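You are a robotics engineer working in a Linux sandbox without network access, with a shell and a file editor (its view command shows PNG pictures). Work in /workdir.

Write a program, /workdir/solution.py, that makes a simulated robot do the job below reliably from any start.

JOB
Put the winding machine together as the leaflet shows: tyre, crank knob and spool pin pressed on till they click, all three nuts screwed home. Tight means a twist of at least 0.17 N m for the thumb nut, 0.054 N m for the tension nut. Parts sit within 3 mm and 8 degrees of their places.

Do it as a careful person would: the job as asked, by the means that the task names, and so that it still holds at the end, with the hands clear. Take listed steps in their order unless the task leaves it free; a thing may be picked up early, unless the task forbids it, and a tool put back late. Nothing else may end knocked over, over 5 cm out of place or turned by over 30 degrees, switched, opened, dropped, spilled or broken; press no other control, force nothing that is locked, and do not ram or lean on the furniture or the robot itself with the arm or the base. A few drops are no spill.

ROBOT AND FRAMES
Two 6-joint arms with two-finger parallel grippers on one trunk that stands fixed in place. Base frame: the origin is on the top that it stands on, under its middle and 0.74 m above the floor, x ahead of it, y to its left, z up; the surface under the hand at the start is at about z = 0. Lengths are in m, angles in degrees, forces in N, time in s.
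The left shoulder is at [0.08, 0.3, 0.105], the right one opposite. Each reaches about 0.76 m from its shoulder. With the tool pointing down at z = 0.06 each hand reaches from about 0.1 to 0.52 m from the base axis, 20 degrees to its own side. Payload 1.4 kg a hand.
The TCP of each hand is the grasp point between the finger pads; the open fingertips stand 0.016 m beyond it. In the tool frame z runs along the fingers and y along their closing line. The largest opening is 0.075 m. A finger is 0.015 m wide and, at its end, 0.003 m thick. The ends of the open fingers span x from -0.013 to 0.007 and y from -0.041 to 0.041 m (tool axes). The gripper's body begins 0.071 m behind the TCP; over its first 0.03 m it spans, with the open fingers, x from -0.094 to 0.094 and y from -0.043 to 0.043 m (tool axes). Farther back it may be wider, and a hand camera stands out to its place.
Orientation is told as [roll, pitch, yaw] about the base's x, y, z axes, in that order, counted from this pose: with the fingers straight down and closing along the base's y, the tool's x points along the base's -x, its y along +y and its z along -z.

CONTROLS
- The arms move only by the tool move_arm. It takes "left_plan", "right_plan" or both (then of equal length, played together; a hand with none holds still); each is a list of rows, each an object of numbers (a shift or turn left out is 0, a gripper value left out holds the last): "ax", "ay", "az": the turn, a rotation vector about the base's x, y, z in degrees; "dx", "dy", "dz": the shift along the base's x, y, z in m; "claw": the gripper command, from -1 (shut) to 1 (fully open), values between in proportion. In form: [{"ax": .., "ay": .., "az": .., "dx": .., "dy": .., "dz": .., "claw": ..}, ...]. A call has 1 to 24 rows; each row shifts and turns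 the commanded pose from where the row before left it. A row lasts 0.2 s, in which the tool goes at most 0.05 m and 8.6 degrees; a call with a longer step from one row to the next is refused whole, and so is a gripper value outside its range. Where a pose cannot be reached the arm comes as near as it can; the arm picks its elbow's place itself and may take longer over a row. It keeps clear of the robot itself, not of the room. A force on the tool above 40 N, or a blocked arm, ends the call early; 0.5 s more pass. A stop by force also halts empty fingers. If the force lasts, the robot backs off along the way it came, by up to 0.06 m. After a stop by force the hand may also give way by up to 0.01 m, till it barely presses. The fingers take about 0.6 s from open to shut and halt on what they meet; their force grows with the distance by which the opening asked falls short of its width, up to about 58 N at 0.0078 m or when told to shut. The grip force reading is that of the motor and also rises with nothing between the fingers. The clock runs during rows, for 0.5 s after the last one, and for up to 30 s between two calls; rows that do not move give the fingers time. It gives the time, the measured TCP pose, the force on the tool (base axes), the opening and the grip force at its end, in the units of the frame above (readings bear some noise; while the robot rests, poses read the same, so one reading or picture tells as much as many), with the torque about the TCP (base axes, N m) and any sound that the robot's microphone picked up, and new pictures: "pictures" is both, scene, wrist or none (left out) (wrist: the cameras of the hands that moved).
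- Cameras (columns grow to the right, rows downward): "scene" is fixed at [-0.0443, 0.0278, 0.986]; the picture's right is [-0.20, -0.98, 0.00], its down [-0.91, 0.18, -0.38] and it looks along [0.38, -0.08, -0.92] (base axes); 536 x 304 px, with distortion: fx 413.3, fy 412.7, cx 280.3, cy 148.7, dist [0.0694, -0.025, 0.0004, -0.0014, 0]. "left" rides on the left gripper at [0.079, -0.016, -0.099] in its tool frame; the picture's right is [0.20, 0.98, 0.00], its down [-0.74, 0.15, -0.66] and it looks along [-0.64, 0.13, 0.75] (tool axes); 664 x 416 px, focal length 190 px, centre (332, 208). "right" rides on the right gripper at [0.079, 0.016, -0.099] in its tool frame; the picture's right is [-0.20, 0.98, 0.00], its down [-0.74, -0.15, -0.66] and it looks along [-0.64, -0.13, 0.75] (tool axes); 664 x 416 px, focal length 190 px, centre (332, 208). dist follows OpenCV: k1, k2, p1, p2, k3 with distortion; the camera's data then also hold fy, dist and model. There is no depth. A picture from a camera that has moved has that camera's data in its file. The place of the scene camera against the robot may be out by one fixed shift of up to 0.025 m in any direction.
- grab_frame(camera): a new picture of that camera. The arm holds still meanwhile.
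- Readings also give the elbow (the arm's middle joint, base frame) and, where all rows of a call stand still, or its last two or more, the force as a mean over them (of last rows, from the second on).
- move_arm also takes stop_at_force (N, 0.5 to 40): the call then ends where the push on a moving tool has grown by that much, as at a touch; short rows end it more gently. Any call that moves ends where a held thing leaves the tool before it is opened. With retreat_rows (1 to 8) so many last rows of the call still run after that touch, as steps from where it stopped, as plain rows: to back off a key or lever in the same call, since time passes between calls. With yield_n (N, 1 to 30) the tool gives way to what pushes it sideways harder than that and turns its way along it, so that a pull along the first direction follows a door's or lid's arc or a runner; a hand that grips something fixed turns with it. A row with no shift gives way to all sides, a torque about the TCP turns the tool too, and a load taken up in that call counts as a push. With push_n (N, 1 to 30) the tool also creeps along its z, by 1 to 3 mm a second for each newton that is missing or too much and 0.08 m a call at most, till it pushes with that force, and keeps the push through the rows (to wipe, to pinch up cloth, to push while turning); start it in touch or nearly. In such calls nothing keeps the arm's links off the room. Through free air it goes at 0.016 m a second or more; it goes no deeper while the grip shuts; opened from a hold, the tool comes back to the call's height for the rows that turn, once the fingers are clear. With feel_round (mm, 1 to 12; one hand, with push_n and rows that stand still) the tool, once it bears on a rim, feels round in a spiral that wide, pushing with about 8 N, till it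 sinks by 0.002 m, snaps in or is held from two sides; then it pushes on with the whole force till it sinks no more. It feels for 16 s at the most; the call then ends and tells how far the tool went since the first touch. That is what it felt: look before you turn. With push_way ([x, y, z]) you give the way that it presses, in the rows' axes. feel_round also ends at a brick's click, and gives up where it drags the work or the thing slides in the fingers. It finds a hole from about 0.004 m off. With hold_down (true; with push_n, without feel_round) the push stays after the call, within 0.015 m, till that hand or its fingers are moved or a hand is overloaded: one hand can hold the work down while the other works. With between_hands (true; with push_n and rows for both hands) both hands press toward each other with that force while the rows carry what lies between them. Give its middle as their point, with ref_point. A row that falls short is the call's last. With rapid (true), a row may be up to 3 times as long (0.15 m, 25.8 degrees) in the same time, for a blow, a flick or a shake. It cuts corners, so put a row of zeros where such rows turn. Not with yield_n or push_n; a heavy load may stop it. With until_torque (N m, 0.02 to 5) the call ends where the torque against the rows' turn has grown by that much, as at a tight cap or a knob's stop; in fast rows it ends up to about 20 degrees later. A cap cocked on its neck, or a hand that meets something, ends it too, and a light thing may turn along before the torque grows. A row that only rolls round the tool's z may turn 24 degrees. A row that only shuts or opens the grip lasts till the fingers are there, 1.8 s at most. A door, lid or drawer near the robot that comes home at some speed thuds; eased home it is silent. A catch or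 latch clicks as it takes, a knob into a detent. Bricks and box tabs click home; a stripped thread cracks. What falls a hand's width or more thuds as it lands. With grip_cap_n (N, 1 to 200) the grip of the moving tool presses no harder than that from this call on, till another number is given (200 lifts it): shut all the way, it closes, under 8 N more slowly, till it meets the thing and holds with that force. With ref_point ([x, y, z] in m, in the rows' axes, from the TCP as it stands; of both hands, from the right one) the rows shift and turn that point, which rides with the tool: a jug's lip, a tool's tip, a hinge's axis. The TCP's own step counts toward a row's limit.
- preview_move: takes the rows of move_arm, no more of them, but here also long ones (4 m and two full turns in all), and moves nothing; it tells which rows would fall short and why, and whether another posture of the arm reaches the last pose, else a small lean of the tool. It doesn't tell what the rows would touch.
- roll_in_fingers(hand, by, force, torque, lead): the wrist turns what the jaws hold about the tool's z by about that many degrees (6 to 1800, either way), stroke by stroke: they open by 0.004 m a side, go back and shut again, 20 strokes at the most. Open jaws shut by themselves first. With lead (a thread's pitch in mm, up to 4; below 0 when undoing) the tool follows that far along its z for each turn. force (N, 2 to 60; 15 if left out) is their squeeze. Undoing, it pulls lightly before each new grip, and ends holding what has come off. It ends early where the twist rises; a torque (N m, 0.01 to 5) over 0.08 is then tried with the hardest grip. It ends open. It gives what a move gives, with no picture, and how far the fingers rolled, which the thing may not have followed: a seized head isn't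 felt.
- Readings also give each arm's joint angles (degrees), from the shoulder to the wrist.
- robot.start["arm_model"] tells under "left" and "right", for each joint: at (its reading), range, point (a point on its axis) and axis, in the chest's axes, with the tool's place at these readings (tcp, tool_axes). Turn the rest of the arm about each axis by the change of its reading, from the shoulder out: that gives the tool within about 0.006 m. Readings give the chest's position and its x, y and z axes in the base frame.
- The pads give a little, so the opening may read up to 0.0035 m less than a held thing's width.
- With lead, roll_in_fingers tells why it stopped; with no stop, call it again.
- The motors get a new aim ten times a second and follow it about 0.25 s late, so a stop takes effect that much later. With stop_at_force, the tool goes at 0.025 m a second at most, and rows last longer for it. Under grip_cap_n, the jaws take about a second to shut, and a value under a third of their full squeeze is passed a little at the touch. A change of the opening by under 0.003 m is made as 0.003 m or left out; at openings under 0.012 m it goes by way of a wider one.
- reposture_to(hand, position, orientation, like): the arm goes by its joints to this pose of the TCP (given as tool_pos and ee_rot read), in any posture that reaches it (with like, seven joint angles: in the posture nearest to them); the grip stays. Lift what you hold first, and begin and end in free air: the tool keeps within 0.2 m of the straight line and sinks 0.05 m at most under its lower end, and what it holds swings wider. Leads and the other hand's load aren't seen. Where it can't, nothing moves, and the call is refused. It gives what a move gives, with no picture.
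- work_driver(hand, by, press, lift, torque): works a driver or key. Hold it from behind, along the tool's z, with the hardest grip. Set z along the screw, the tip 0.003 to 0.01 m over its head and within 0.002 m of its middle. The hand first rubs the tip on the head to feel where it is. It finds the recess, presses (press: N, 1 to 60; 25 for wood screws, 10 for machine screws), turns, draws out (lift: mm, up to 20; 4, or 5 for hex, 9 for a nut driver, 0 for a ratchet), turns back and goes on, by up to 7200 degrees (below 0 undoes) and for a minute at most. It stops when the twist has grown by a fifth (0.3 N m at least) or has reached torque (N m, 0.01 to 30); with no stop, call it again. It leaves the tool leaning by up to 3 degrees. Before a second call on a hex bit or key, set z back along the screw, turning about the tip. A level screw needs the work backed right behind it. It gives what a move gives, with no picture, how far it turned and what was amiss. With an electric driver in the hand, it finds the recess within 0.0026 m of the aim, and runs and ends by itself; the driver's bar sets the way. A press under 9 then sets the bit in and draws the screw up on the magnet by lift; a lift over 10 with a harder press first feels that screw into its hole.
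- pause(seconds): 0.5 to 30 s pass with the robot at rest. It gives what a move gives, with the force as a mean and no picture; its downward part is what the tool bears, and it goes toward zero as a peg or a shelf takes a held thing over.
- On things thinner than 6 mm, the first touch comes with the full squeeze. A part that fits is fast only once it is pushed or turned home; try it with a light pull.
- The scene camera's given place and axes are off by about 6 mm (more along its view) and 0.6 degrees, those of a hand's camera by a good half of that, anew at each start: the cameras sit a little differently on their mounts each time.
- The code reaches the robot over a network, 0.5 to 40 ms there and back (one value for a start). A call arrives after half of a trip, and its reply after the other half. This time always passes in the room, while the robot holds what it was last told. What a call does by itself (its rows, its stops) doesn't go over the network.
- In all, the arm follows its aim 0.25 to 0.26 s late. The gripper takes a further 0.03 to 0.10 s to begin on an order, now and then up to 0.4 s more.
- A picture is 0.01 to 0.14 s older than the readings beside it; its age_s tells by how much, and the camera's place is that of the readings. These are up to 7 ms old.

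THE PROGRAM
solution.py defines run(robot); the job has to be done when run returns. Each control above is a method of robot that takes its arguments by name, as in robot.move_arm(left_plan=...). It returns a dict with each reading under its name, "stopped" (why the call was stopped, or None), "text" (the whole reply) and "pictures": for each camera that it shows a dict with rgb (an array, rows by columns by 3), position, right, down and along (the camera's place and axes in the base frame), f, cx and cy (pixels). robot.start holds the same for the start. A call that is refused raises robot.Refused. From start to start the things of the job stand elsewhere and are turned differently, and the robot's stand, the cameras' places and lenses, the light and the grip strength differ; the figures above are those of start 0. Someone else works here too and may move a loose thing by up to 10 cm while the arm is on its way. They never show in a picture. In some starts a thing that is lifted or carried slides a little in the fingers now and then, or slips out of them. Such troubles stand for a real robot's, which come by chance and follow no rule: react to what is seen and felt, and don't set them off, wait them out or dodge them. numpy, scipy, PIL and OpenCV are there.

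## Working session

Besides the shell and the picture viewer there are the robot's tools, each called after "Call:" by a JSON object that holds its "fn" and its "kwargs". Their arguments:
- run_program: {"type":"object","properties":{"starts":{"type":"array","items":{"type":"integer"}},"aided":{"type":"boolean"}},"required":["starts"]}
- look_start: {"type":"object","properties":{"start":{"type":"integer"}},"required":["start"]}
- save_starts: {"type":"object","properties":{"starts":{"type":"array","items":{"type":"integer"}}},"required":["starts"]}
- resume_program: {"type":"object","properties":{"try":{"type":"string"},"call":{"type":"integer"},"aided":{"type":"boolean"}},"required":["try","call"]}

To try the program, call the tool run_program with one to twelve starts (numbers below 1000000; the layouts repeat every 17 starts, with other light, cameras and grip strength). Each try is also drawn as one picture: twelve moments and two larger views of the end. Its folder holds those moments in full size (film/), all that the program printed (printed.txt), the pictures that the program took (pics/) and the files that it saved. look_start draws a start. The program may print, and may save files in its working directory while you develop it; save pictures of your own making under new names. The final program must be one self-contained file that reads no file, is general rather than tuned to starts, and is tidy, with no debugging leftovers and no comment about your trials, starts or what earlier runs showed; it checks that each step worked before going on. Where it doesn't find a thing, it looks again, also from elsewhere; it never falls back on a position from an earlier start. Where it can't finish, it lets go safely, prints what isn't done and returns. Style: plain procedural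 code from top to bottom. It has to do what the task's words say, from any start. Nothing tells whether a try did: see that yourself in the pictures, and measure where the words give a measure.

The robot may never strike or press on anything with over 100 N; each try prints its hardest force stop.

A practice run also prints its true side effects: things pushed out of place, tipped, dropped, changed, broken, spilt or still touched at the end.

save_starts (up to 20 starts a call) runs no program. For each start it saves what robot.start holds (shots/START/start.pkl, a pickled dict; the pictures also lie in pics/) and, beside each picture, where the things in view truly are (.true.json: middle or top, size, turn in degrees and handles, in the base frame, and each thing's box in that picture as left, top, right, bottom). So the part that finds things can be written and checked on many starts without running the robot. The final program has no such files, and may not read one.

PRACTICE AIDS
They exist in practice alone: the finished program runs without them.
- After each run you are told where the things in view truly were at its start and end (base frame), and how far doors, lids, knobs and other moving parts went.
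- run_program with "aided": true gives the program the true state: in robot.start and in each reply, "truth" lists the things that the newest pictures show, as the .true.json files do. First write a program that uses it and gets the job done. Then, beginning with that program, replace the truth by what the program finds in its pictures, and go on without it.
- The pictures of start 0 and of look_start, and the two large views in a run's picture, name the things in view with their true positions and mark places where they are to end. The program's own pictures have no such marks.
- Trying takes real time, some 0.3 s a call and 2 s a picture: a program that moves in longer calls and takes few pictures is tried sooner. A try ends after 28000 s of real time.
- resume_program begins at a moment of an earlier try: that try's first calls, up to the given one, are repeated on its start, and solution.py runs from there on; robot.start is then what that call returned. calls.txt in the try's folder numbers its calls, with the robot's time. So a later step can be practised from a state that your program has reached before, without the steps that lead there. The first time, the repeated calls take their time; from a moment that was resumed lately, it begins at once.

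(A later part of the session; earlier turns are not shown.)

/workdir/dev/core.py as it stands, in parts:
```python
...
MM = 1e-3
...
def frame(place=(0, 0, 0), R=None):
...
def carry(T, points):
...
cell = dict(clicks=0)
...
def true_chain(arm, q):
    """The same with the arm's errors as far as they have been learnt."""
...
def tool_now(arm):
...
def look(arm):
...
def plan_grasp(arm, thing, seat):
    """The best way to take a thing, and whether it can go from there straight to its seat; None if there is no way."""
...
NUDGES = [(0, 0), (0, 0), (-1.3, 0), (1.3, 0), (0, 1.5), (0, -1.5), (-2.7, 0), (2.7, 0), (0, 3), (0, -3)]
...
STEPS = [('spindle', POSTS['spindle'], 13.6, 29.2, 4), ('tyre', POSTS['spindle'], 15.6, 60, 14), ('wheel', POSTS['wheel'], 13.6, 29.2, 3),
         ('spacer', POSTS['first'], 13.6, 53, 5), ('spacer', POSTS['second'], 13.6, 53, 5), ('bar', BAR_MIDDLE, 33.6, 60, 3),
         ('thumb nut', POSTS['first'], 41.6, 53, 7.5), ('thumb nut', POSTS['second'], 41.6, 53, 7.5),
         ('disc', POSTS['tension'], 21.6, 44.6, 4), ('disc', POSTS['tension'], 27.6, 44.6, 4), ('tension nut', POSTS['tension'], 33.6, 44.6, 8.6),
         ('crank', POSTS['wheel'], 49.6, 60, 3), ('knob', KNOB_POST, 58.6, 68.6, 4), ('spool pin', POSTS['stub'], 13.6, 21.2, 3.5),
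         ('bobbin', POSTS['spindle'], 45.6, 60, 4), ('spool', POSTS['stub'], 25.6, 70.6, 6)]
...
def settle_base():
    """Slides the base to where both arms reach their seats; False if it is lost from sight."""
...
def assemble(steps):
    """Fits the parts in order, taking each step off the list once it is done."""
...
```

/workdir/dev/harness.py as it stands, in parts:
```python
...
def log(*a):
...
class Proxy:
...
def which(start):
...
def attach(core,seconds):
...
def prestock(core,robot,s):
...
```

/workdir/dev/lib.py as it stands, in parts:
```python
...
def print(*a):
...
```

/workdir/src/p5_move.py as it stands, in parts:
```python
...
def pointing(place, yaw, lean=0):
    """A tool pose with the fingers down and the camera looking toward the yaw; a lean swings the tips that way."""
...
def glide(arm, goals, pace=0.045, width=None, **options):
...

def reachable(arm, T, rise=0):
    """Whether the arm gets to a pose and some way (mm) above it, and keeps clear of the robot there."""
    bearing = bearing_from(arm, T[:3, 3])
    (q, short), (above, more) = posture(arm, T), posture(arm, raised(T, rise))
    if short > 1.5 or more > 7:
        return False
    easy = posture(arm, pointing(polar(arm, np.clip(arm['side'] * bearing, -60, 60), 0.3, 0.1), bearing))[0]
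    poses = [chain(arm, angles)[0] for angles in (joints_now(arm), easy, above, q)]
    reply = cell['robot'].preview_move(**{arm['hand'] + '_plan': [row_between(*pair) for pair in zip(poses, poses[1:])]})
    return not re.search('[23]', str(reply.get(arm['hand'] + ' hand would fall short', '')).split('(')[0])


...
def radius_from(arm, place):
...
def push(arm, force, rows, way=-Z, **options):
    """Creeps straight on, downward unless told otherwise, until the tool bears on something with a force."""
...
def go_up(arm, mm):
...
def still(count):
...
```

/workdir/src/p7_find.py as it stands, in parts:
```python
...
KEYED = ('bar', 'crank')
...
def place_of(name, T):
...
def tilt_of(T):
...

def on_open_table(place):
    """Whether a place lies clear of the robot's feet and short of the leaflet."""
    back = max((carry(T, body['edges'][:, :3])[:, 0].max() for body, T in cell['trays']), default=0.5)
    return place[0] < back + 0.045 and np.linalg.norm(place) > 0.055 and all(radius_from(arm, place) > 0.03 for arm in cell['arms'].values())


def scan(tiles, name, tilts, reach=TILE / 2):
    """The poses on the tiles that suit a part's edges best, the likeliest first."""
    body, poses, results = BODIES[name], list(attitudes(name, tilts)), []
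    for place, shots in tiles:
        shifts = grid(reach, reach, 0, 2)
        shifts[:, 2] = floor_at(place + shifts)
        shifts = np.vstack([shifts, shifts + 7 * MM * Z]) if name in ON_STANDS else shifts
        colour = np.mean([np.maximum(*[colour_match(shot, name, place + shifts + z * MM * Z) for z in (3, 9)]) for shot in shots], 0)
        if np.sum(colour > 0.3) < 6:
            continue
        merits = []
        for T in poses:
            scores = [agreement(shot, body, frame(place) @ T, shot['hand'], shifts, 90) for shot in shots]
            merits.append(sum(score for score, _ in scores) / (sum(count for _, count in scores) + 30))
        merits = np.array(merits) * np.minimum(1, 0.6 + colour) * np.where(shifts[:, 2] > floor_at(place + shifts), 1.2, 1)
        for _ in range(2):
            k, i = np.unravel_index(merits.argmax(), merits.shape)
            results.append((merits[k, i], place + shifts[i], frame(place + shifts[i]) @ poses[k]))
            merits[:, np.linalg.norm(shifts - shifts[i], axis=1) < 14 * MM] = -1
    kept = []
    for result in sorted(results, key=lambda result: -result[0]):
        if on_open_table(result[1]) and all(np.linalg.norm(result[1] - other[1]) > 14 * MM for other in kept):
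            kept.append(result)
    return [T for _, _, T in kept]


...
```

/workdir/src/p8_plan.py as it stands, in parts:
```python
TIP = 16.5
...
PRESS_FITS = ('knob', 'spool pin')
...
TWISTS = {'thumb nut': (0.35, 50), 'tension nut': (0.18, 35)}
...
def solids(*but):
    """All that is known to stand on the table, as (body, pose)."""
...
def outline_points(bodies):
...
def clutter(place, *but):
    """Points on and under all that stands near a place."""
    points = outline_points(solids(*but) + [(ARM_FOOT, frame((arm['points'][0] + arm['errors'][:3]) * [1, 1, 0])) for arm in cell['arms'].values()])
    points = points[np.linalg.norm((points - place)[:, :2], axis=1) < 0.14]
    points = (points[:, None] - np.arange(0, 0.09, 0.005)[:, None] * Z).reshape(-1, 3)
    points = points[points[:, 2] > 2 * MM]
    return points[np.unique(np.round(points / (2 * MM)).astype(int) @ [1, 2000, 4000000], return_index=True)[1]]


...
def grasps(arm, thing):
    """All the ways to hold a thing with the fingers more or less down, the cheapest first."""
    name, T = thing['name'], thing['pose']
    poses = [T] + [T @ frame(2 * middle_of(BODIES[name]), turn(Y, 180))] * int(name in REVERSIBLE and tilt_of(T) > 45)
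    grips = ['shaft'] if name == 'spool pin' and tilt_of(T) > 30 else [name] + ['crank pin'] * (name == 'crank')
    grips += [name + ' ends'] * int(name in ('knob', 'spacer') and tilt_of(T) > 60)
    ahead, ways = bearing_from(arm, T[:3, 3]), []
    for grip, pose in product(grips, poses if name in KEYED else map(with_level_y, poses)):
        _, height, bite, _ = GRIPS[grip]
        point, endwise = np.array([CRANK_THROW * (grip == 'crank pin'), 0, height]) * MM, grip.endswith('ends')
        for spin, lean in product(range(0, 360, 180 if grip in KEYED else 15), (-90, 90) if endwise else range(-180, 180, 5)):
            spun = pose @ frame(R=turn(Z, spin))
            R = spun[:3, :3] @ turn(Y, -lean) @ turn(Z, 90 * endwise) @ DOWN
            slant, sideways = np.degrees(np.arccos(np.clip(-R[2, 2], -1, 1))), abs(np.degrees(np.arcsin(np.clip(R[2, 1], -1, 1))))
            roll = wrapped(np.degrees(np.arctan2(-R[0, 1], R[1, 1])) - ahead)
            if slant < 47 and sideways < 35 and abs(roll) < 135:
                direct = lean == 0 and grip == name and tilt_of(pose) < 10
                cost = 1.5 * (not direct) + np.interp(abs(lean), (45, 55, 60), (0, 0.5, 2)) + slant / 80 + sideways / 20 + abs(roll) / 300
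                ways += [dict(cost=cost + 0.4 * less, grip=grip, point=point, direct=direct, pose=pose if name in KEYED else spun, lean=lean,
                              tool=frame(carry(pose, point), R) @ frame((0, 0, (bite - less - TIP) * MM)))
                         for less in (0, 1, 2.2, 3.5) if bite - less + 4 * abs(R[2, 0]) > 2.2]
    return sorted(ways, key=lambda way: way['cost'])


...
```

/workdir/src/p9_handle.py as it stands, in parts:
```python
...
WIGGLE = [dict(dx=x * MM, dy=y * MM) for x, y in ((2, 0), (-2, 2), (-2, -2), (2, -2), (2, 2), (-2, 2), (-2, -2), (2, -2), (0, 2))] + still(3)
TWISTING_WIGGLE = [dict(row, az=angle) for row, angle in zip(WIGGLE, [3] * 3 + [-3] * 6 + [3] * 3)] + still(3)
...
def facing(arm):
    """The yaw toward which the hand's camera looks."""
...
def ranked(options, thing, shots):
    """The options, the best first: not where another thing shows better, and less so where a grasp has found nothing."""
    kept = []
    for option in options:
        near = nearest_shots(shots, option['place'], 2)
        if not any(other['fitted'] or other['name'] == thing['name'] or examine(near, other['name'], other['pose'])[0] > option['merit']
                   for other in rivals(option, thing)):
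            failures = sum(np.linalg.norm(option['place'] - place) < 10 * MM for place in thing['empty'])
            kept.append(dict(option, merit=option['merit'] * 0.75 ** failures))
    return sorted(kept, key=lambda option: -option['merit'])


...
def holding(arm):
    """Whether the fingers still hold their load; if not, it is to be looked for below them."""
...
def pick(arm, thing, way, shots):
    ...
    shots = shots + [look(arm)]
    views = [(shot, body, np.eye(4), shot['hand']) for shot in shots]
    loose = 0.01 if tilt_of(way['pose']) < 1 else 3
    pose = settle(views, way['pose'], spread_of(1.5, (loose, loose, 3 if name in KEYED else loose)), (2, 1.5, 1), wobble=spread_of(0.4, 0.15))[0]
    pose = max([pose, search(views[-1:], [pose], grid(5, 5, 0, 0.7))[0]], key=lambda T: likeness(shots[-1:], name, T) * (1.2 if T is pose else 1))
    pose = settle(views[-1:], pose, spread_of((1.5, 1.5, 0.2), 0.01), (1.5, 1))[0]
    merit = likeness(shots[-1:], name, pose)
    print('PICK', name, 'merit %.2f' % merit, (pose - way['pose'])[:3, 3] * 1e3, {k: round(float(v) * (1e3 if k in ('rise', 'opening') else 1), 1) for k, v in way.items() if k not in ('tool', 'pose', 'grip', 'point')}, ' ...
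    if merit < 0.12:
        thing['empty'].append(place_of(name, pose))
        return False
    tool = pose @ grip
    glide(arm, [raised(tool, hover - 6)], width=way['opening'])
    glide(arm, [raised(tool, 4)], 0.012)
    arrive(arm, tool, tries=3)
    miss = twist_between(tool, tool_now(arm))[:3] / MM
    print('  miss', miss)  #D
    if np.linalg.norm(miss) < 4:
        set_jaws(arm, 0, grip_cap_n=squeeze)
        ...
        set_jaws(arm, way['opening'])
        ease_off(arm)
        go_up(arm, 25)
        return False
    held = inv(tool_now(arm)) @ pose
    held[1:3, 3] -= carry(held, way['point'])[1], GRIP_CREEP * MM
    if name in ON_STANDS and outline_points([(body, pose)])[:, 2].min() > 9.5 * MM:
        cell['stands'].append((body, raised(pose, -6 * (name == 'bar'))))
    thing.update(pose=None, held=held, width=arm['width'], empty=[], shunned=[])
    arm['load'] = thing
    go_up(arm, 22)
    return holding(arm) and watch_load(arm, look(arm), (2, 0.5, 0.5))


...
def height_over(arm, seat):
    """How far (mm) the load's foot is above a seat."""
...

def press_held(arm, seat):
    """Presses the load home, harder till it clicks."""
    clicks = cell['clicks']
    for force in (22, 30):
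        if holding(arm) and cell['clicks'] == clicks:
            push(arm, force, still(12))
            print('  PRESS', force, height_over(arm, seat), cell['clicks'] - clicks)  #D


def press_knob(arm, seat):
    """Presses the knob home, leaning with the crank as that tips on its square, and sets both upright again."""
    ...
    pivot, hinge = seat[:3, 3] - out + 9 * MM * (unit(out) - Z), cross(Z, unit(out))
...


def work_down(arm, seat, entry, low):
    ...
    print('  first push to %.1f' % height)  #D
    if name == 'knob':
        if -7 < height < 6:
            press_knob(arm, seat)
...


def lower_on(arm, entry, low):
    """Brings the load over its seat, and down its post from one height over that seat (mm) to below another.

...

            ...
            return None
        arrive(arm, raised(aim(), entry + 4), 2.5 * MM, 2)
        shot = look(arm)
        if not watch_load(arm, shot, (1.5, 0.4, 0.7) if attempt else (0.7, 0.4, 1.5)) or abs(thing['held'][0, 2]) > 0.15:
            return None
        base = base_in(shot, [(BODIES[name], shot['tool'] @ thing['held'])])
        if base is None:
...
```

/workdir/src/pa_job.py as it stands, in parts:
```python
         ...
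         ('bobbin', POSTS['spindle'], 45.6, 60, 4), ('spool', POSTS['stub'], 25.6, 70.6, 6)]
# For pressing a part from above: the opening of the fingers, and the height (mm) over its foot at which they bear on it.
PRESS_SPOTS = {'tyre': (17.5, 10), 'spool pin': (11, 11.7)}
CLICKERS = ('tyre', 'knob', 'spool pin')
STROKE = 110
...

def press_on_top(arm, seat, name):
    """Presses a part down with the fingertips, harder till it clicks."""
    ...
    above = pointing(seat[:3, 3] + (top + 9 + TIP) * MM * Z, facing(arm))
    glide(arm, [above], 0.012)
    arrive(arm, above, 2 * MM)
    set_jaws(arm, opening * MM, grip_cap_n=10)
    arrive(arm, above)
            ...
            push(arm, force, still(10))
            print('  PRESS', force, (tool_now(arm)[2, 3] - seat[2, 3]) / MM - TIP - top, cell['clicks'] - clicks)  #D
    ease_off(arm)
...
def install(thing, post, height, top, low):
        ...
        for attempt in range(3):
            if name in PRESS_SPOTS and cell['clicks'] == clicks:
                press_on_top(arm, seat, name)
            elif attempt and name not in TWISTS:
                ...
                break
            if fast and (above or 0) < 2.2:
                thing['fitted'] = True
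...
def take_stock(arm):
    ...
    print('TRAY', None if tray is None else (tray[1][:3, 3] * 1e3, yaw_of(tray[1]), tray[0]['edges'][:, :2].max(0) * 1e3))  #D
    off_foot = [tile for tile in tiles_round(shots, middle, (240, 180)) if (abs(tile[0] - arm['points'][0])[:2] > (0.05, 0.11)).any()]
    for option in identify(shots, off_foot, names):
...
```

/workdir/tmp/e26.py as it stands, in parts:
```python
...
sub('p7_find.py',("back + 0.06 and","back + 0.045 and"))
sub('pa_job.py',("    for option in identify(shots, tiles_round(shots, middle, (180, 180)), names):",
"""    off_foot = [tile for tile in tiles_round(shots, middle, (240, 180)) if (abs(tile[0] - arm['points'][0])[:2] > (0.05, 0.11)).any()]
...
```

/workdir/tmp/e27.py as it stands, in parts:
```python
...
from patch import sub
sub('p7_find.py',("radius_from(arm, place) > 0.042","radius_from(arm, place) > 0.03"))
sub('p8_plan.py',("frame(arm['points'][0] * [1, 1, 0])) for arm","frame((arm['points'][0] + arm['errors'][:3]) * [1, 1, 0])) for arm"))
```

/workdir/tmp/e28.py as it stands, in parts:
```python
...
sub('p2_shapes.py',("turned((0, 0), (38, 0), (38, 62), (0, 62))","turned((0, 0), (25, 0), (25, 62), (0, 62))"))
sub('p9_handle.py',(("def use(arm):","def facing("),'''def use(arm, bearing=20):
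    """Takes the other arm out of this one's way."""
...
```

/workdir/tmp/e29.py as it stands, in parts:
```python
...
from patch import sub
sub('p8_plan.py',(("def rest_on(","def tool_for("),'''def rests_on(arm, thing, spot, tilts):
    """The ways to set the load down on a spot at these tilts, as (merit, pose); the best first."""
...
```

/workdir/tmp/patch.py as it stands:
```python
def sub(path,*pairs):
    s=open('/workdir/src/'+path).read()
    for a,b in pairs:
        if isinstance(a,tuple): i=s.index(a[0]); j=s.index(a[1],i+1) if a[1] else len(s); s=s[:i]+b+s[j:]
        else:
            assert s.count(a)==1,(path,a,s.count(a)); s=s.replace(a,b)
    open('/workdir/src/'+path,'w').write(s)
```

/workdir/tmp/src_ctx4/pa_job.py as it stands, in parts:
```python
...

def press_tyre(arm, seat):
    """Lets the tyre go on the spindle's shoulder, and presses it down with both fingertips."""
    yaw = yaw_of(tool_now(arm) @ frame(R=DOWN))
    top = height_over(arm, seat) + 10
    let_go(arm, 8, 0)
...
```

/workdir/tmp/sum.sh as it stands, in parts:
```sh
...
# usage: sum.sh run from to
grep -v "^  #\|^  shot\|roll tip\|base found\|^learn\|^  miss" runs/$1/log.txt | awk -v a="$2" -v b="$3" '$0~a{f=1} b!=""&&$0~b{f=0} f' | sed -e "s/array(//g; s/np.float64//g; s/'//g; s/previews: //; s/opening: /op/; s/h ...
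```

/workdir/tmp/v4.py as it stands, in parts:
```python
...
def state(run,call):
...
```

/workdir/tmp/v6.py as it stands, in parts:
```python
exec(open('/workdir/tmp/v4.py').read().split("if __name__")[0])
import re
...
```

```bash
cd /workdir; awk '/===== thumb nut/{n++} n==2' runs/025_start4/log.txt | grep -v "roll tip\|  shot" | sed -e "s/array(//g; s/np.float64//g; s/'//g; s/  */ /g; s/push_way: \[[^]]*\]//; s/T\[[^]]*\]//" | cut -c1-230 | sed -n '13,52p'; cat tmp/v4.py
```

```text
 HELD merit 0.57 found 0.75 [ 0.2 0.3 17.9] axis [-2.1 0.1]
 #406 t532.8 r n12 d[-200.2 197. 31.7] -> p[129.4 25.8 80.5] F[1 1 1]  w24.1 g24 
 #407 t533.5 r n1 d[ -1.4 -1.4 -12.8] -> p[129. 24. 73.] F[0 3 5]  w23.9 g24 
 #408 t534.4 r n1 d[-1.1 0.3 -6. ] -> p[128.5 24.1 72.7] F[ 0 -3 4]  w23.9 g23 
 HELD merit 0.50 found 0.64 [ 0.1 0.2 18. ] axis [-2.6 0. ]
 base found 0.60 [ 6.3 4.1 2.2 -1.1 0.1 0.2]
 #410 t535.5 r n1 d[ 5.7 5. -3.9] -> p[130.5 24.2 72.5] F[-1 5 10]  w23.9 g24 
 #411 t536.4 r n1 d[ 4.3 5. -3.1] -> p[131. 24.6 72.5] F[-1 3 11]  w23.9 g24 
 #412 t537.1 r n1 d[ 3.7 4.5 -3.1] -> p[131.3 24.2 71.2] F[-4 -2 11]  w23.9 g23 
 #413 t537.8 r n1 d[ 3.3 4.8 -2.1] -> p[133.7 28. 65.4] F[-2 -3 8]  w24.1 g24 
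 #414 t538.5 r n1 d[1.4 0.9 3.3] -> p[134.1 28. 65.3] F[-3 -5 7]  w23.9 g23 
TRY thumb nut (0, 0) start [-0.7 -0.8 -4.1 -0.4 0.7 -0.2]
 #415 t540.9 r n9 d[0. 0. 0.] {push_n: 5, }-> p[134.1 28. 65.3] F[-3 -4 7]  w23.9 g23 
 first push to 10.3
 #416 t543.8 r n12 d[0. 0. 0.] {push_n: 6, }-> p[134.1 28.1 65.1] F[-2 -3 10]  w23.9 g23 
 pushed to 10.1 (want < 7.5 of 11.4) [-0.7 -0.7 10.1 -0.3 1. -0.2]
 #417 t544.5 r n1 d[-0.1 0.5 7.7] -> p[134.2 28. 65.5] F[-3 -6 3]  w23.9 g23 
 #418 t545.2 r n1 d[-0. 0.2 2.6] -> p[134.2 28. 65.6] F[-4 -8 1]  w23.9 g23 
 #419 t545.9 r n1 d[-0.1 0.5 8.2] -> p[134.3 28. 65.9] F[-3 -6 -1]  w23.9 g23 
 #420 t546.6 r n1 d[-0.2 0.5 7.9] -> p[133.8 28.5 66.3] F[-3 -9 -6]  w23.9 g24 
 #421 t547.4 r n1 d[0.9 1.1 3.6] -> p[134.3 28.2 66.8] F[ 0 1 -3]  w23.9 g23 
 HELD merit 0.54 found 0.66 [-0. 0. 16.6] axis [-3.5 -0.2]
 base found 0.59 [ 2.1 0.1 4.3 -0.8 -0. -0.2]
 #423 t548.2 r n1 d[2.1 0.9 3.4] -> p[134.2 28.2 67.1] F[ 0 1 -5]  w23.9 g23 
 #424 t548.9 r n1 d[1.9 0.9 3.1] -> p[134.3 28.2 67.3] F[-2 -1 -7]  w24.1 g23 
 #425 t549.6 r n1 d[1.6 1. 3. ] -> p[134.6 28.3 67.2] F[-3 -1 -9]  w24.1 g24 
 #426 t550.3 r n1 d[1.4 0.9 3. ] -> p[134.9 28.9 67.5] F[ -5 -5 -11]  w24.1 g24 
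 #427 t551.0 r n1 d[1.2 0.5 2.8] -> p[135.1 30.4 68.2] F[-5 -6 -4]  w24.1 g23 
TRY thumb nut (0, 0) start [-1. 0.7 -2.4 -0. 0.1 0.1]
 #428 t553.4 r n9 d[0. 0. 0.] {push_n: 5, }-> p[152.2 49.3 65.3] F[0 1 1]  w24.1 g24 
 first push to 8.3
 #429 t556.3 r n12 d[0. 0. 0.] {push_n: 6, }-> p[153.9 50.9 60.8] F[-2 -1 7]  w23.9 g23 
 pushed to 3.5 (want < 7.5 of 11.4) [17.4 22.3 3.1 8.2 -4.9 -0.5]
 #430 t557.0 r n1 d[-0.1 0.4 5.8] -> p[153.8 50.9 61.1] F[-1 -3 3]  w23.9 g23 
 #431 t557.7 r n1 d[-0. 0.1 2.3] -> p[154. 50.8 61.3] F[ 0 -2 1]  w23.9 g23 
 #432 t560.4 r n5 d[0. 0. 0.] {until_torque: 0.07}-> p[160.6 53.6 64.1] F[ 1 -3 1]  w23.9 g23 
 #433 t561.3 r n1 d[0. 0. 0.] c32 -> p[161.7 56.6 65.5] F[1 1 4]  w31.9 g0 
 #434 t564.0 r n11 d[0. 0. 0.] c32 -> p[136.4 67.2 59.1] F[-4 8 4]  w31.9 g0 
 #435 t565.0 r n2 d[ -3.7 -35.7 2.2] -> p[136. 62.3 57.9] F[-5 1 -5]  w31.3 g0 
 #436 t565.7 r n1 d[ -2.4 -31.7 3.2] -> p[137.6 42.2 61.1] F[-5 9 0]  w31.1 g0 
import sys; sys.path.insert(0,'/workdir/dev')
from harness import *
import core; from core import *
import glob
def state(run,call):
    f=[x for x in sorted(glob.glob('/workdir/runs/%s/before*.pkl'%run),key=lambda x:int(x.split('before')[1][:-4])) if int(x.split('before')[1][:-4])<=call][-1]
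    cell.update(pickle.load(open(f,'rb')))
def show(run,call,tool,tag):
    arm=cell['arms']['left']; q=posture(arm,tool)[0]; T,pts,_=true_chain(arm,q)
    print(tag,'q',np.degrees(q).round(),'tcp',T[:3,3]*1e3,'z',T[:3,2]*100,'x',T[:3,0]*100); print('  joints',(pts[2:]*1e3).round().tolist())
    print('  corners',(carry(T,HAND_CORNERS[:8])*1e3).round().tolist(), 'cam',(T@camera_on_tool(arm))[:3,3]*1e3)
    for t in placed(): 
        p=place_of(t['name'],t['pose']); l=carry(inv(T),p)*1e3
        if np.linalg.norm(l)<230: print('   ',t['name'],(p*1e3).round(),'in tool',l.round())
    print('  base',cell['places'][-1][:3,3]*1e3,yaw_of(cell['places'][-1]),'trays',[(T[:3,3]*1e3).round() for b,T in cell['trays']])
if __name__=='__main__':
    state('025_start13',669); m=pickle.load(open('runs/025_start13/sh/151.pkl','rb')); show(0,0,raised(m['tool'],-19),'13')
    state('025_start16',786); n=int(open('runs/025_start16/log.txt').read().split('#785')[0].split('shot ')[-1].split()[0]); m=pickle.load(open('runs/025_start16/sh/%03d.pkl'%n,'rb')); show(0,0,raised(m['tool'],-17),'16 shot %d'%n)
```

```bash
cd /workdir; cp -r src tmp/src_025; cat > tmp/fix26.py <<'EOF'
import sys; sys.path.insert(0,'/workdir/tmp')
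from patch import sub
sub('p7_find.py',
 (('def on_open_table','def scan'),'''def beyond_trays(place):
    """How far a place lies behind the trays, toward the leaflet."""
    return place[0] - max((carry(T, body['edges'][:, :3])[:, 0].max() for body, T in cell['trays']), default=0.5)


def on_foot_plate(place):
    return any((abs(place - arm['points'][0])[:2] <= (0.05, 0.11)).all() for arm in cell['arms'].values())


def on_open_table(place):
    """Whether a place lies clear of the robot's feet and short of the leaflet."""
    return beyond_trays(place) < 0.03 and np.linalg.norm(place) > 0.055 and all(radius_from(arm, place) > 0.03 for arm in cell['arms'].values())


'''))
sub('p5_move.py',
 ("    if short > 1.5 or more > 7:\n","    if short > 1.5 or more > 7 or not wrist_is_free(arm, q):\n"),
 ('def reachable(','''def wrist_is_free(arm, q):
    """Whether the wrist keeps off all that stands on the table, and off the leaflet that leans back behind the trays."""
    joints = true_chain(arm, q)[1][3:]
    centres = np.vstack([joints, joints[:2].mean(0)])
    to_leaflet = min(0.906 * (0.03 + 0.466 * centre[2] - beyond_trays(centre)) for centre in centres)
    return to_leaflet > 0.05 and np.linalg.norm(outline_points(solids())[::3, None] - centres, axis=2).min() > 0.055


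def reachable('''))
sub('p8_plan.py',
 ("axis=1) < 0.14]\n    points = (points[:, None]","axis=1) < 0.22]\n    points = (points[:, None]"),
 (("                direct = lean == 0 and grip == name","    return sorted(ways"),'''                cost = np.interp(abs(lean), (45, 55, 60), (0, 0.5, 2)) + slant / 80 + sideways / 20 + abs(roll) / 300
                for less, aside in product((0, 1, 2.2, 3.5), (0, 4, 7)):
                    direct = lean == 0 and aside == 0 and grip == name and tilt_of(pose) < 10
                    if bite - less + 4 * abs(R[2, 0]) > 2.2 and aside < 3.3 + 0.88 * (bite - less):
                        ways.append(dict(cost=cost + 1.5 * (not direct) + 0.4 * less + aside / 5, grip=grip, point=point, direct=direct, lean=lean,
                                         pose=pose if name in KEYED else spun, tool=frame(carry(pose, point) + R @ (aside, 0, bite - less - TIP) * MM, R)))
'''))
sub('p9_handle.py',
 ("not where another thing shows better, and less so where a grasp has found nothing.","not where another thing shows better, and less so among the robot's fittings or where a grasp failed."),
 (("            failures = sum(np.linalg.norm(option['place']","    return sorted(kept"),'''            trust = np.prod([share for place, share in thing['doubts'] if np.linalg.norm(option['place'] - place) < 10 * MM])
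            trust *= 0.8 if beyond_trays(option['place']) > 0.012 or on_foot_plate(option['place']) else 1
            kept.append(dict(option, merit=option['merit'] * trust))
'''),
 ("    if merit < 0.12:\n        thing['empty'].append(place_of(name, pose))","    if merit < 0.12:\n        thing['doubts'].append((place_of(name, pose), 0.75))"),
 ("        thing['empty'].append(place_of(name, pose))\n        set_jaws","        thing['doubts'].append((place_of(name, pose), 0.75 if np.linalg.norm(miss) < 4 else 0.88))\n        set_jaws"),
 ("empty=[], shunned=[])","doubts=[], shunned=[])"),
 (("def press_held","def press_knob"),'''def press_pin(arm, seat):
    """Feels for the stub with the spool pin and presses that home; harder only if it is on its way down."""
    clicks, before = cell['clicks'], height_over(arm, seat)
    push(arm, 22, still(12), feel_round=4)
    print('  PRESS', before, height_over(arm, seat), cell['clicks'] - clicks)  #D
    if holding(arm) and cell['clicks'] == clicks and before - height_over(arm, seat) > 3.5:
        push(arm, 30, still(12))
        print('  PRESS 30', height_over(arm, seat), cell['clicks'] - clicks)  #D


'''),
 (("    if name == 'knob':\n        if -7 < height","def lower_on"),'''    if name == 'knob' and -7 < height < 4.2:
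        press_knob(arm, seat)
    elif name == 'spool pin' and height > 0:
        press_pin(arm, seat)
    if name in PRESS_FITS:
        return cell['clicks'] > clicks
    if name == 'crank' and low < height < entry + 2:
        push(arm, 6, TWISTING_WIGGLE)
    elif 5.5 < height < entry if name in TWISTS else low < height < entry - 3.5:
        push(arm, 6, WIGGLE)
    return holding(arm) and -7 < height_over(arm, seat) < low and np.linalg.norm((tool_now(arm) @ arm['load']['held'] - seat)[:2, 3]) < 8 * MM


'''),
 ("2.5 * MM, 2)\n        shot = look(arm)\n","2.5 * MM, 2)\n        if height_over(arm, seat) > entry + 7:\n            go_up(arm, 8)\n        shot = look(arm)\n"))
sub('pa_job.py',
 ("# For pressing a part from above: the opening of the fingers, and the height (mm) over its foot at which they bear on it.\nPRESS_SPOTS = {'tyre': (17.5, 10), 'spool pin': (11, 11.7)}\n",""),
 (("def press_on_top","    glide(arm, [above]"),'''def press_tyre(arm, seat):
    """Presses the tyre down with the fingertips on either side of the spindle, harder till it clicks."""
    clicks, above = cell['clicks'], pointing(seat[:3, 3] + (19 + TIP) * MM * Z, facing(arm))
'''),
 ("opening * MM, grip_cap_n=10","17.5 * MM, grip_cap_n=10"),
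 ("- TIP - top,","- TIP - 10,"),
 ("            if name in PRESS_SPOTS and cell['clicks'] == clicks:\n                press_on_top(arm, seat, name)","            if name == 'tyre' and cell['clicks'] == clicks:\n                press_tyre(arm, seat)"),
 ("(above or 0) < 2.2:","(above or 0) < (4.4 if name == 'disc' or attempt == 2 else 2.2):"),
 ("empty=[], shunned=[])","doubts=[], shunned=[])"),
 ("if (abs(tile[0] - arm['points'][0])[:2] > (0.05, 0.11)).any()]","if not on_foot_plate(tile[0])]"))
EOF
python tmp/fix26.py && python dev/build.py && grep -n "empty" src/*; grep -c DRAG runs/025_start*/log.txt; grep -h "tyre" -A3 runs/025_start*/log.txt | grep -c click; cat tmp/v6.py | head -40
```

```text
runs/025_start0/log.txt:2
runs/025_start1/log.txt:2
runs/025_start10/log.txt:3
runs/025_start11/log.txt:1
runs/025_start13/log.txt:1
runs/025_start14/log.txt:1
runs/025_start15/log.txt:2
runs/025_start16/log.txt:2
runs/025_start2/log.txt:4
runs/025_start4/log.txt:1
runs/025_start6/log.txt:2
runs/025_start9/log.txt:1
0
exec(open('/workdir/tmp/v4.py').read().split("if __name__")[0])
import re
rows=[]
for s in (0,1,2,4,6,9,10,11,13,14,15,16):
    run='025_start%d'%s; n=None; txt=open('runs/%s/log.txt'%run).read().split('\n')
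    for i,l in enumerate(txt):
        if l.startswith('  shot'): n=int(l.split()[1])
        if l.startswith('PICK'):
            m=pickle.load(open('runs/%s/sh/%03d.pkl'%(run,n),'rb')); state(run,m['call']); arm=cell['arms'][m['hand']]
            hv=float(re.search("'hover': ([0-9.]+)",l)[1]); q=posture(arm,raised(m['tool'],-hv))[0]; pts=true_chain(arm,q)[1]
            back=outline_points(cell['trays'])[:,0].max(); P=outline_points(solids())
            plane=[(back+0.03+0.466*p[2]-p[0])*0.906*1e3 for p in pts[3:]]; near=[np.linalg.norm(P-p,axis=1).min()*1e3 for p in pts[3:]]
            after=' '.join(txt[i:i+9]); rows.append((min(plane),min(near),s,l.split(' merit')[0][5:],np.round(plane),np.round(near),'LEANT' if 'leant' in after else 'STOP' if 'passed its' in after else ''))
for r in sorted(rows,key=lambda r:r[0])[:12]: print(r[2:])
print()
for r in sorted(rows,key=lambda r:r[1])[:8]: print(r[2:])
```

```bash
cd /workdir; cat > solution.py <<'EOF'
import sys; sys.path.insert(0,'/workdir/dev')
from harness import *
import core; attach(core,520)
from core import *
OFF={0:(0,0),1:(0,0),9:(0,0),10:(0,0),4:(1.5,0),6:(-1.5,0),11:(0,1.5),13:(0,-1.5),14:(2.5,0),15:(-2.5,0),16:(0,2.5),3:(0,-2.5)}
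def run(robot):
    s=which(robot.start); robot=Proxy(robot); prestock(core,robot,s); core.TIME_LIMIT=330
    core.NUDGES[0]=OFF[s]
    try:
        settle_base(); assemble([STEPS[13]]); log('END',core.clock())
    except Exception: log(traceback.format_exc())
EOF
cat > tmp/w1.py <<'EOF'
exec(open('/workdir/tmp/v4.py').read().split("if __name__")[0])
core.print=lambda *a:None
state('025_start13',669)
class R:
    def preview_move(s,**k): return {}
cell['robot']=R()
for t in cell['things']: t['doubts']=[]
import re
txt=open('runs/025_start13/log.txt').read()
print([l[:150] for l in txt.split('\n') if l.startswith('LOOK knob')][:3])
for t in cell['things']:
    if t['pose'] is not None and not t['fitted']:
        t0=time.time(); w=plan_grasp(t['arm'],t,cell['places'][-1]); print(t['name'],time.time()-t0,w and {k:v for k,v in w.items() if k in('cost','room','lean','direct','previews')})
EOF
python tmp/w1.py
```

```text
['LOOK knob [(0.46, array([226.7, 222.2,   8.6]), 89), (0.46, array([226.7, 222.2,   8.6]), 89)] true [225. 226.   8.] t89', 'LOOK knob [(0.34, array([226.6, 222.8,   8.7]), 89), (0.34, array([226.6, 222.9,   8.7]), 89)] true [225. 226.   8.] t89', 'LOOK knob [(0.26, array([226.6, 222.2,   8.6]), 89), (0.26, array([226.6, 222.2,   8.5]), 89)] true [225. 226.   8.] t89']
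knob 2.1463656425476074 {'cost': np.float64(2.7145875818383884), 'direct': False, 'lean': -55, 'room': np.float64(-1.5753843556026794), 'previews': 1}
spool pin 0.07649946212768555 {'cost': np.float64(3.662434461091932), 'direct': False, 'lean': 100, 'room': 4.5, 'previews': 1}
bobbin 2.802156686782837 {'cost': np.float64(2.8370525231828516), 'direct': False, 'lean': -30, 'room': 4.5, 'previews': 5}
spool 3.5958034992218018 {'cost': np.float64(3.176120985576671), 'direct': False, 'lean': 5, 'room': np.float64(0.8963925789077526), 'previews': 5}
```

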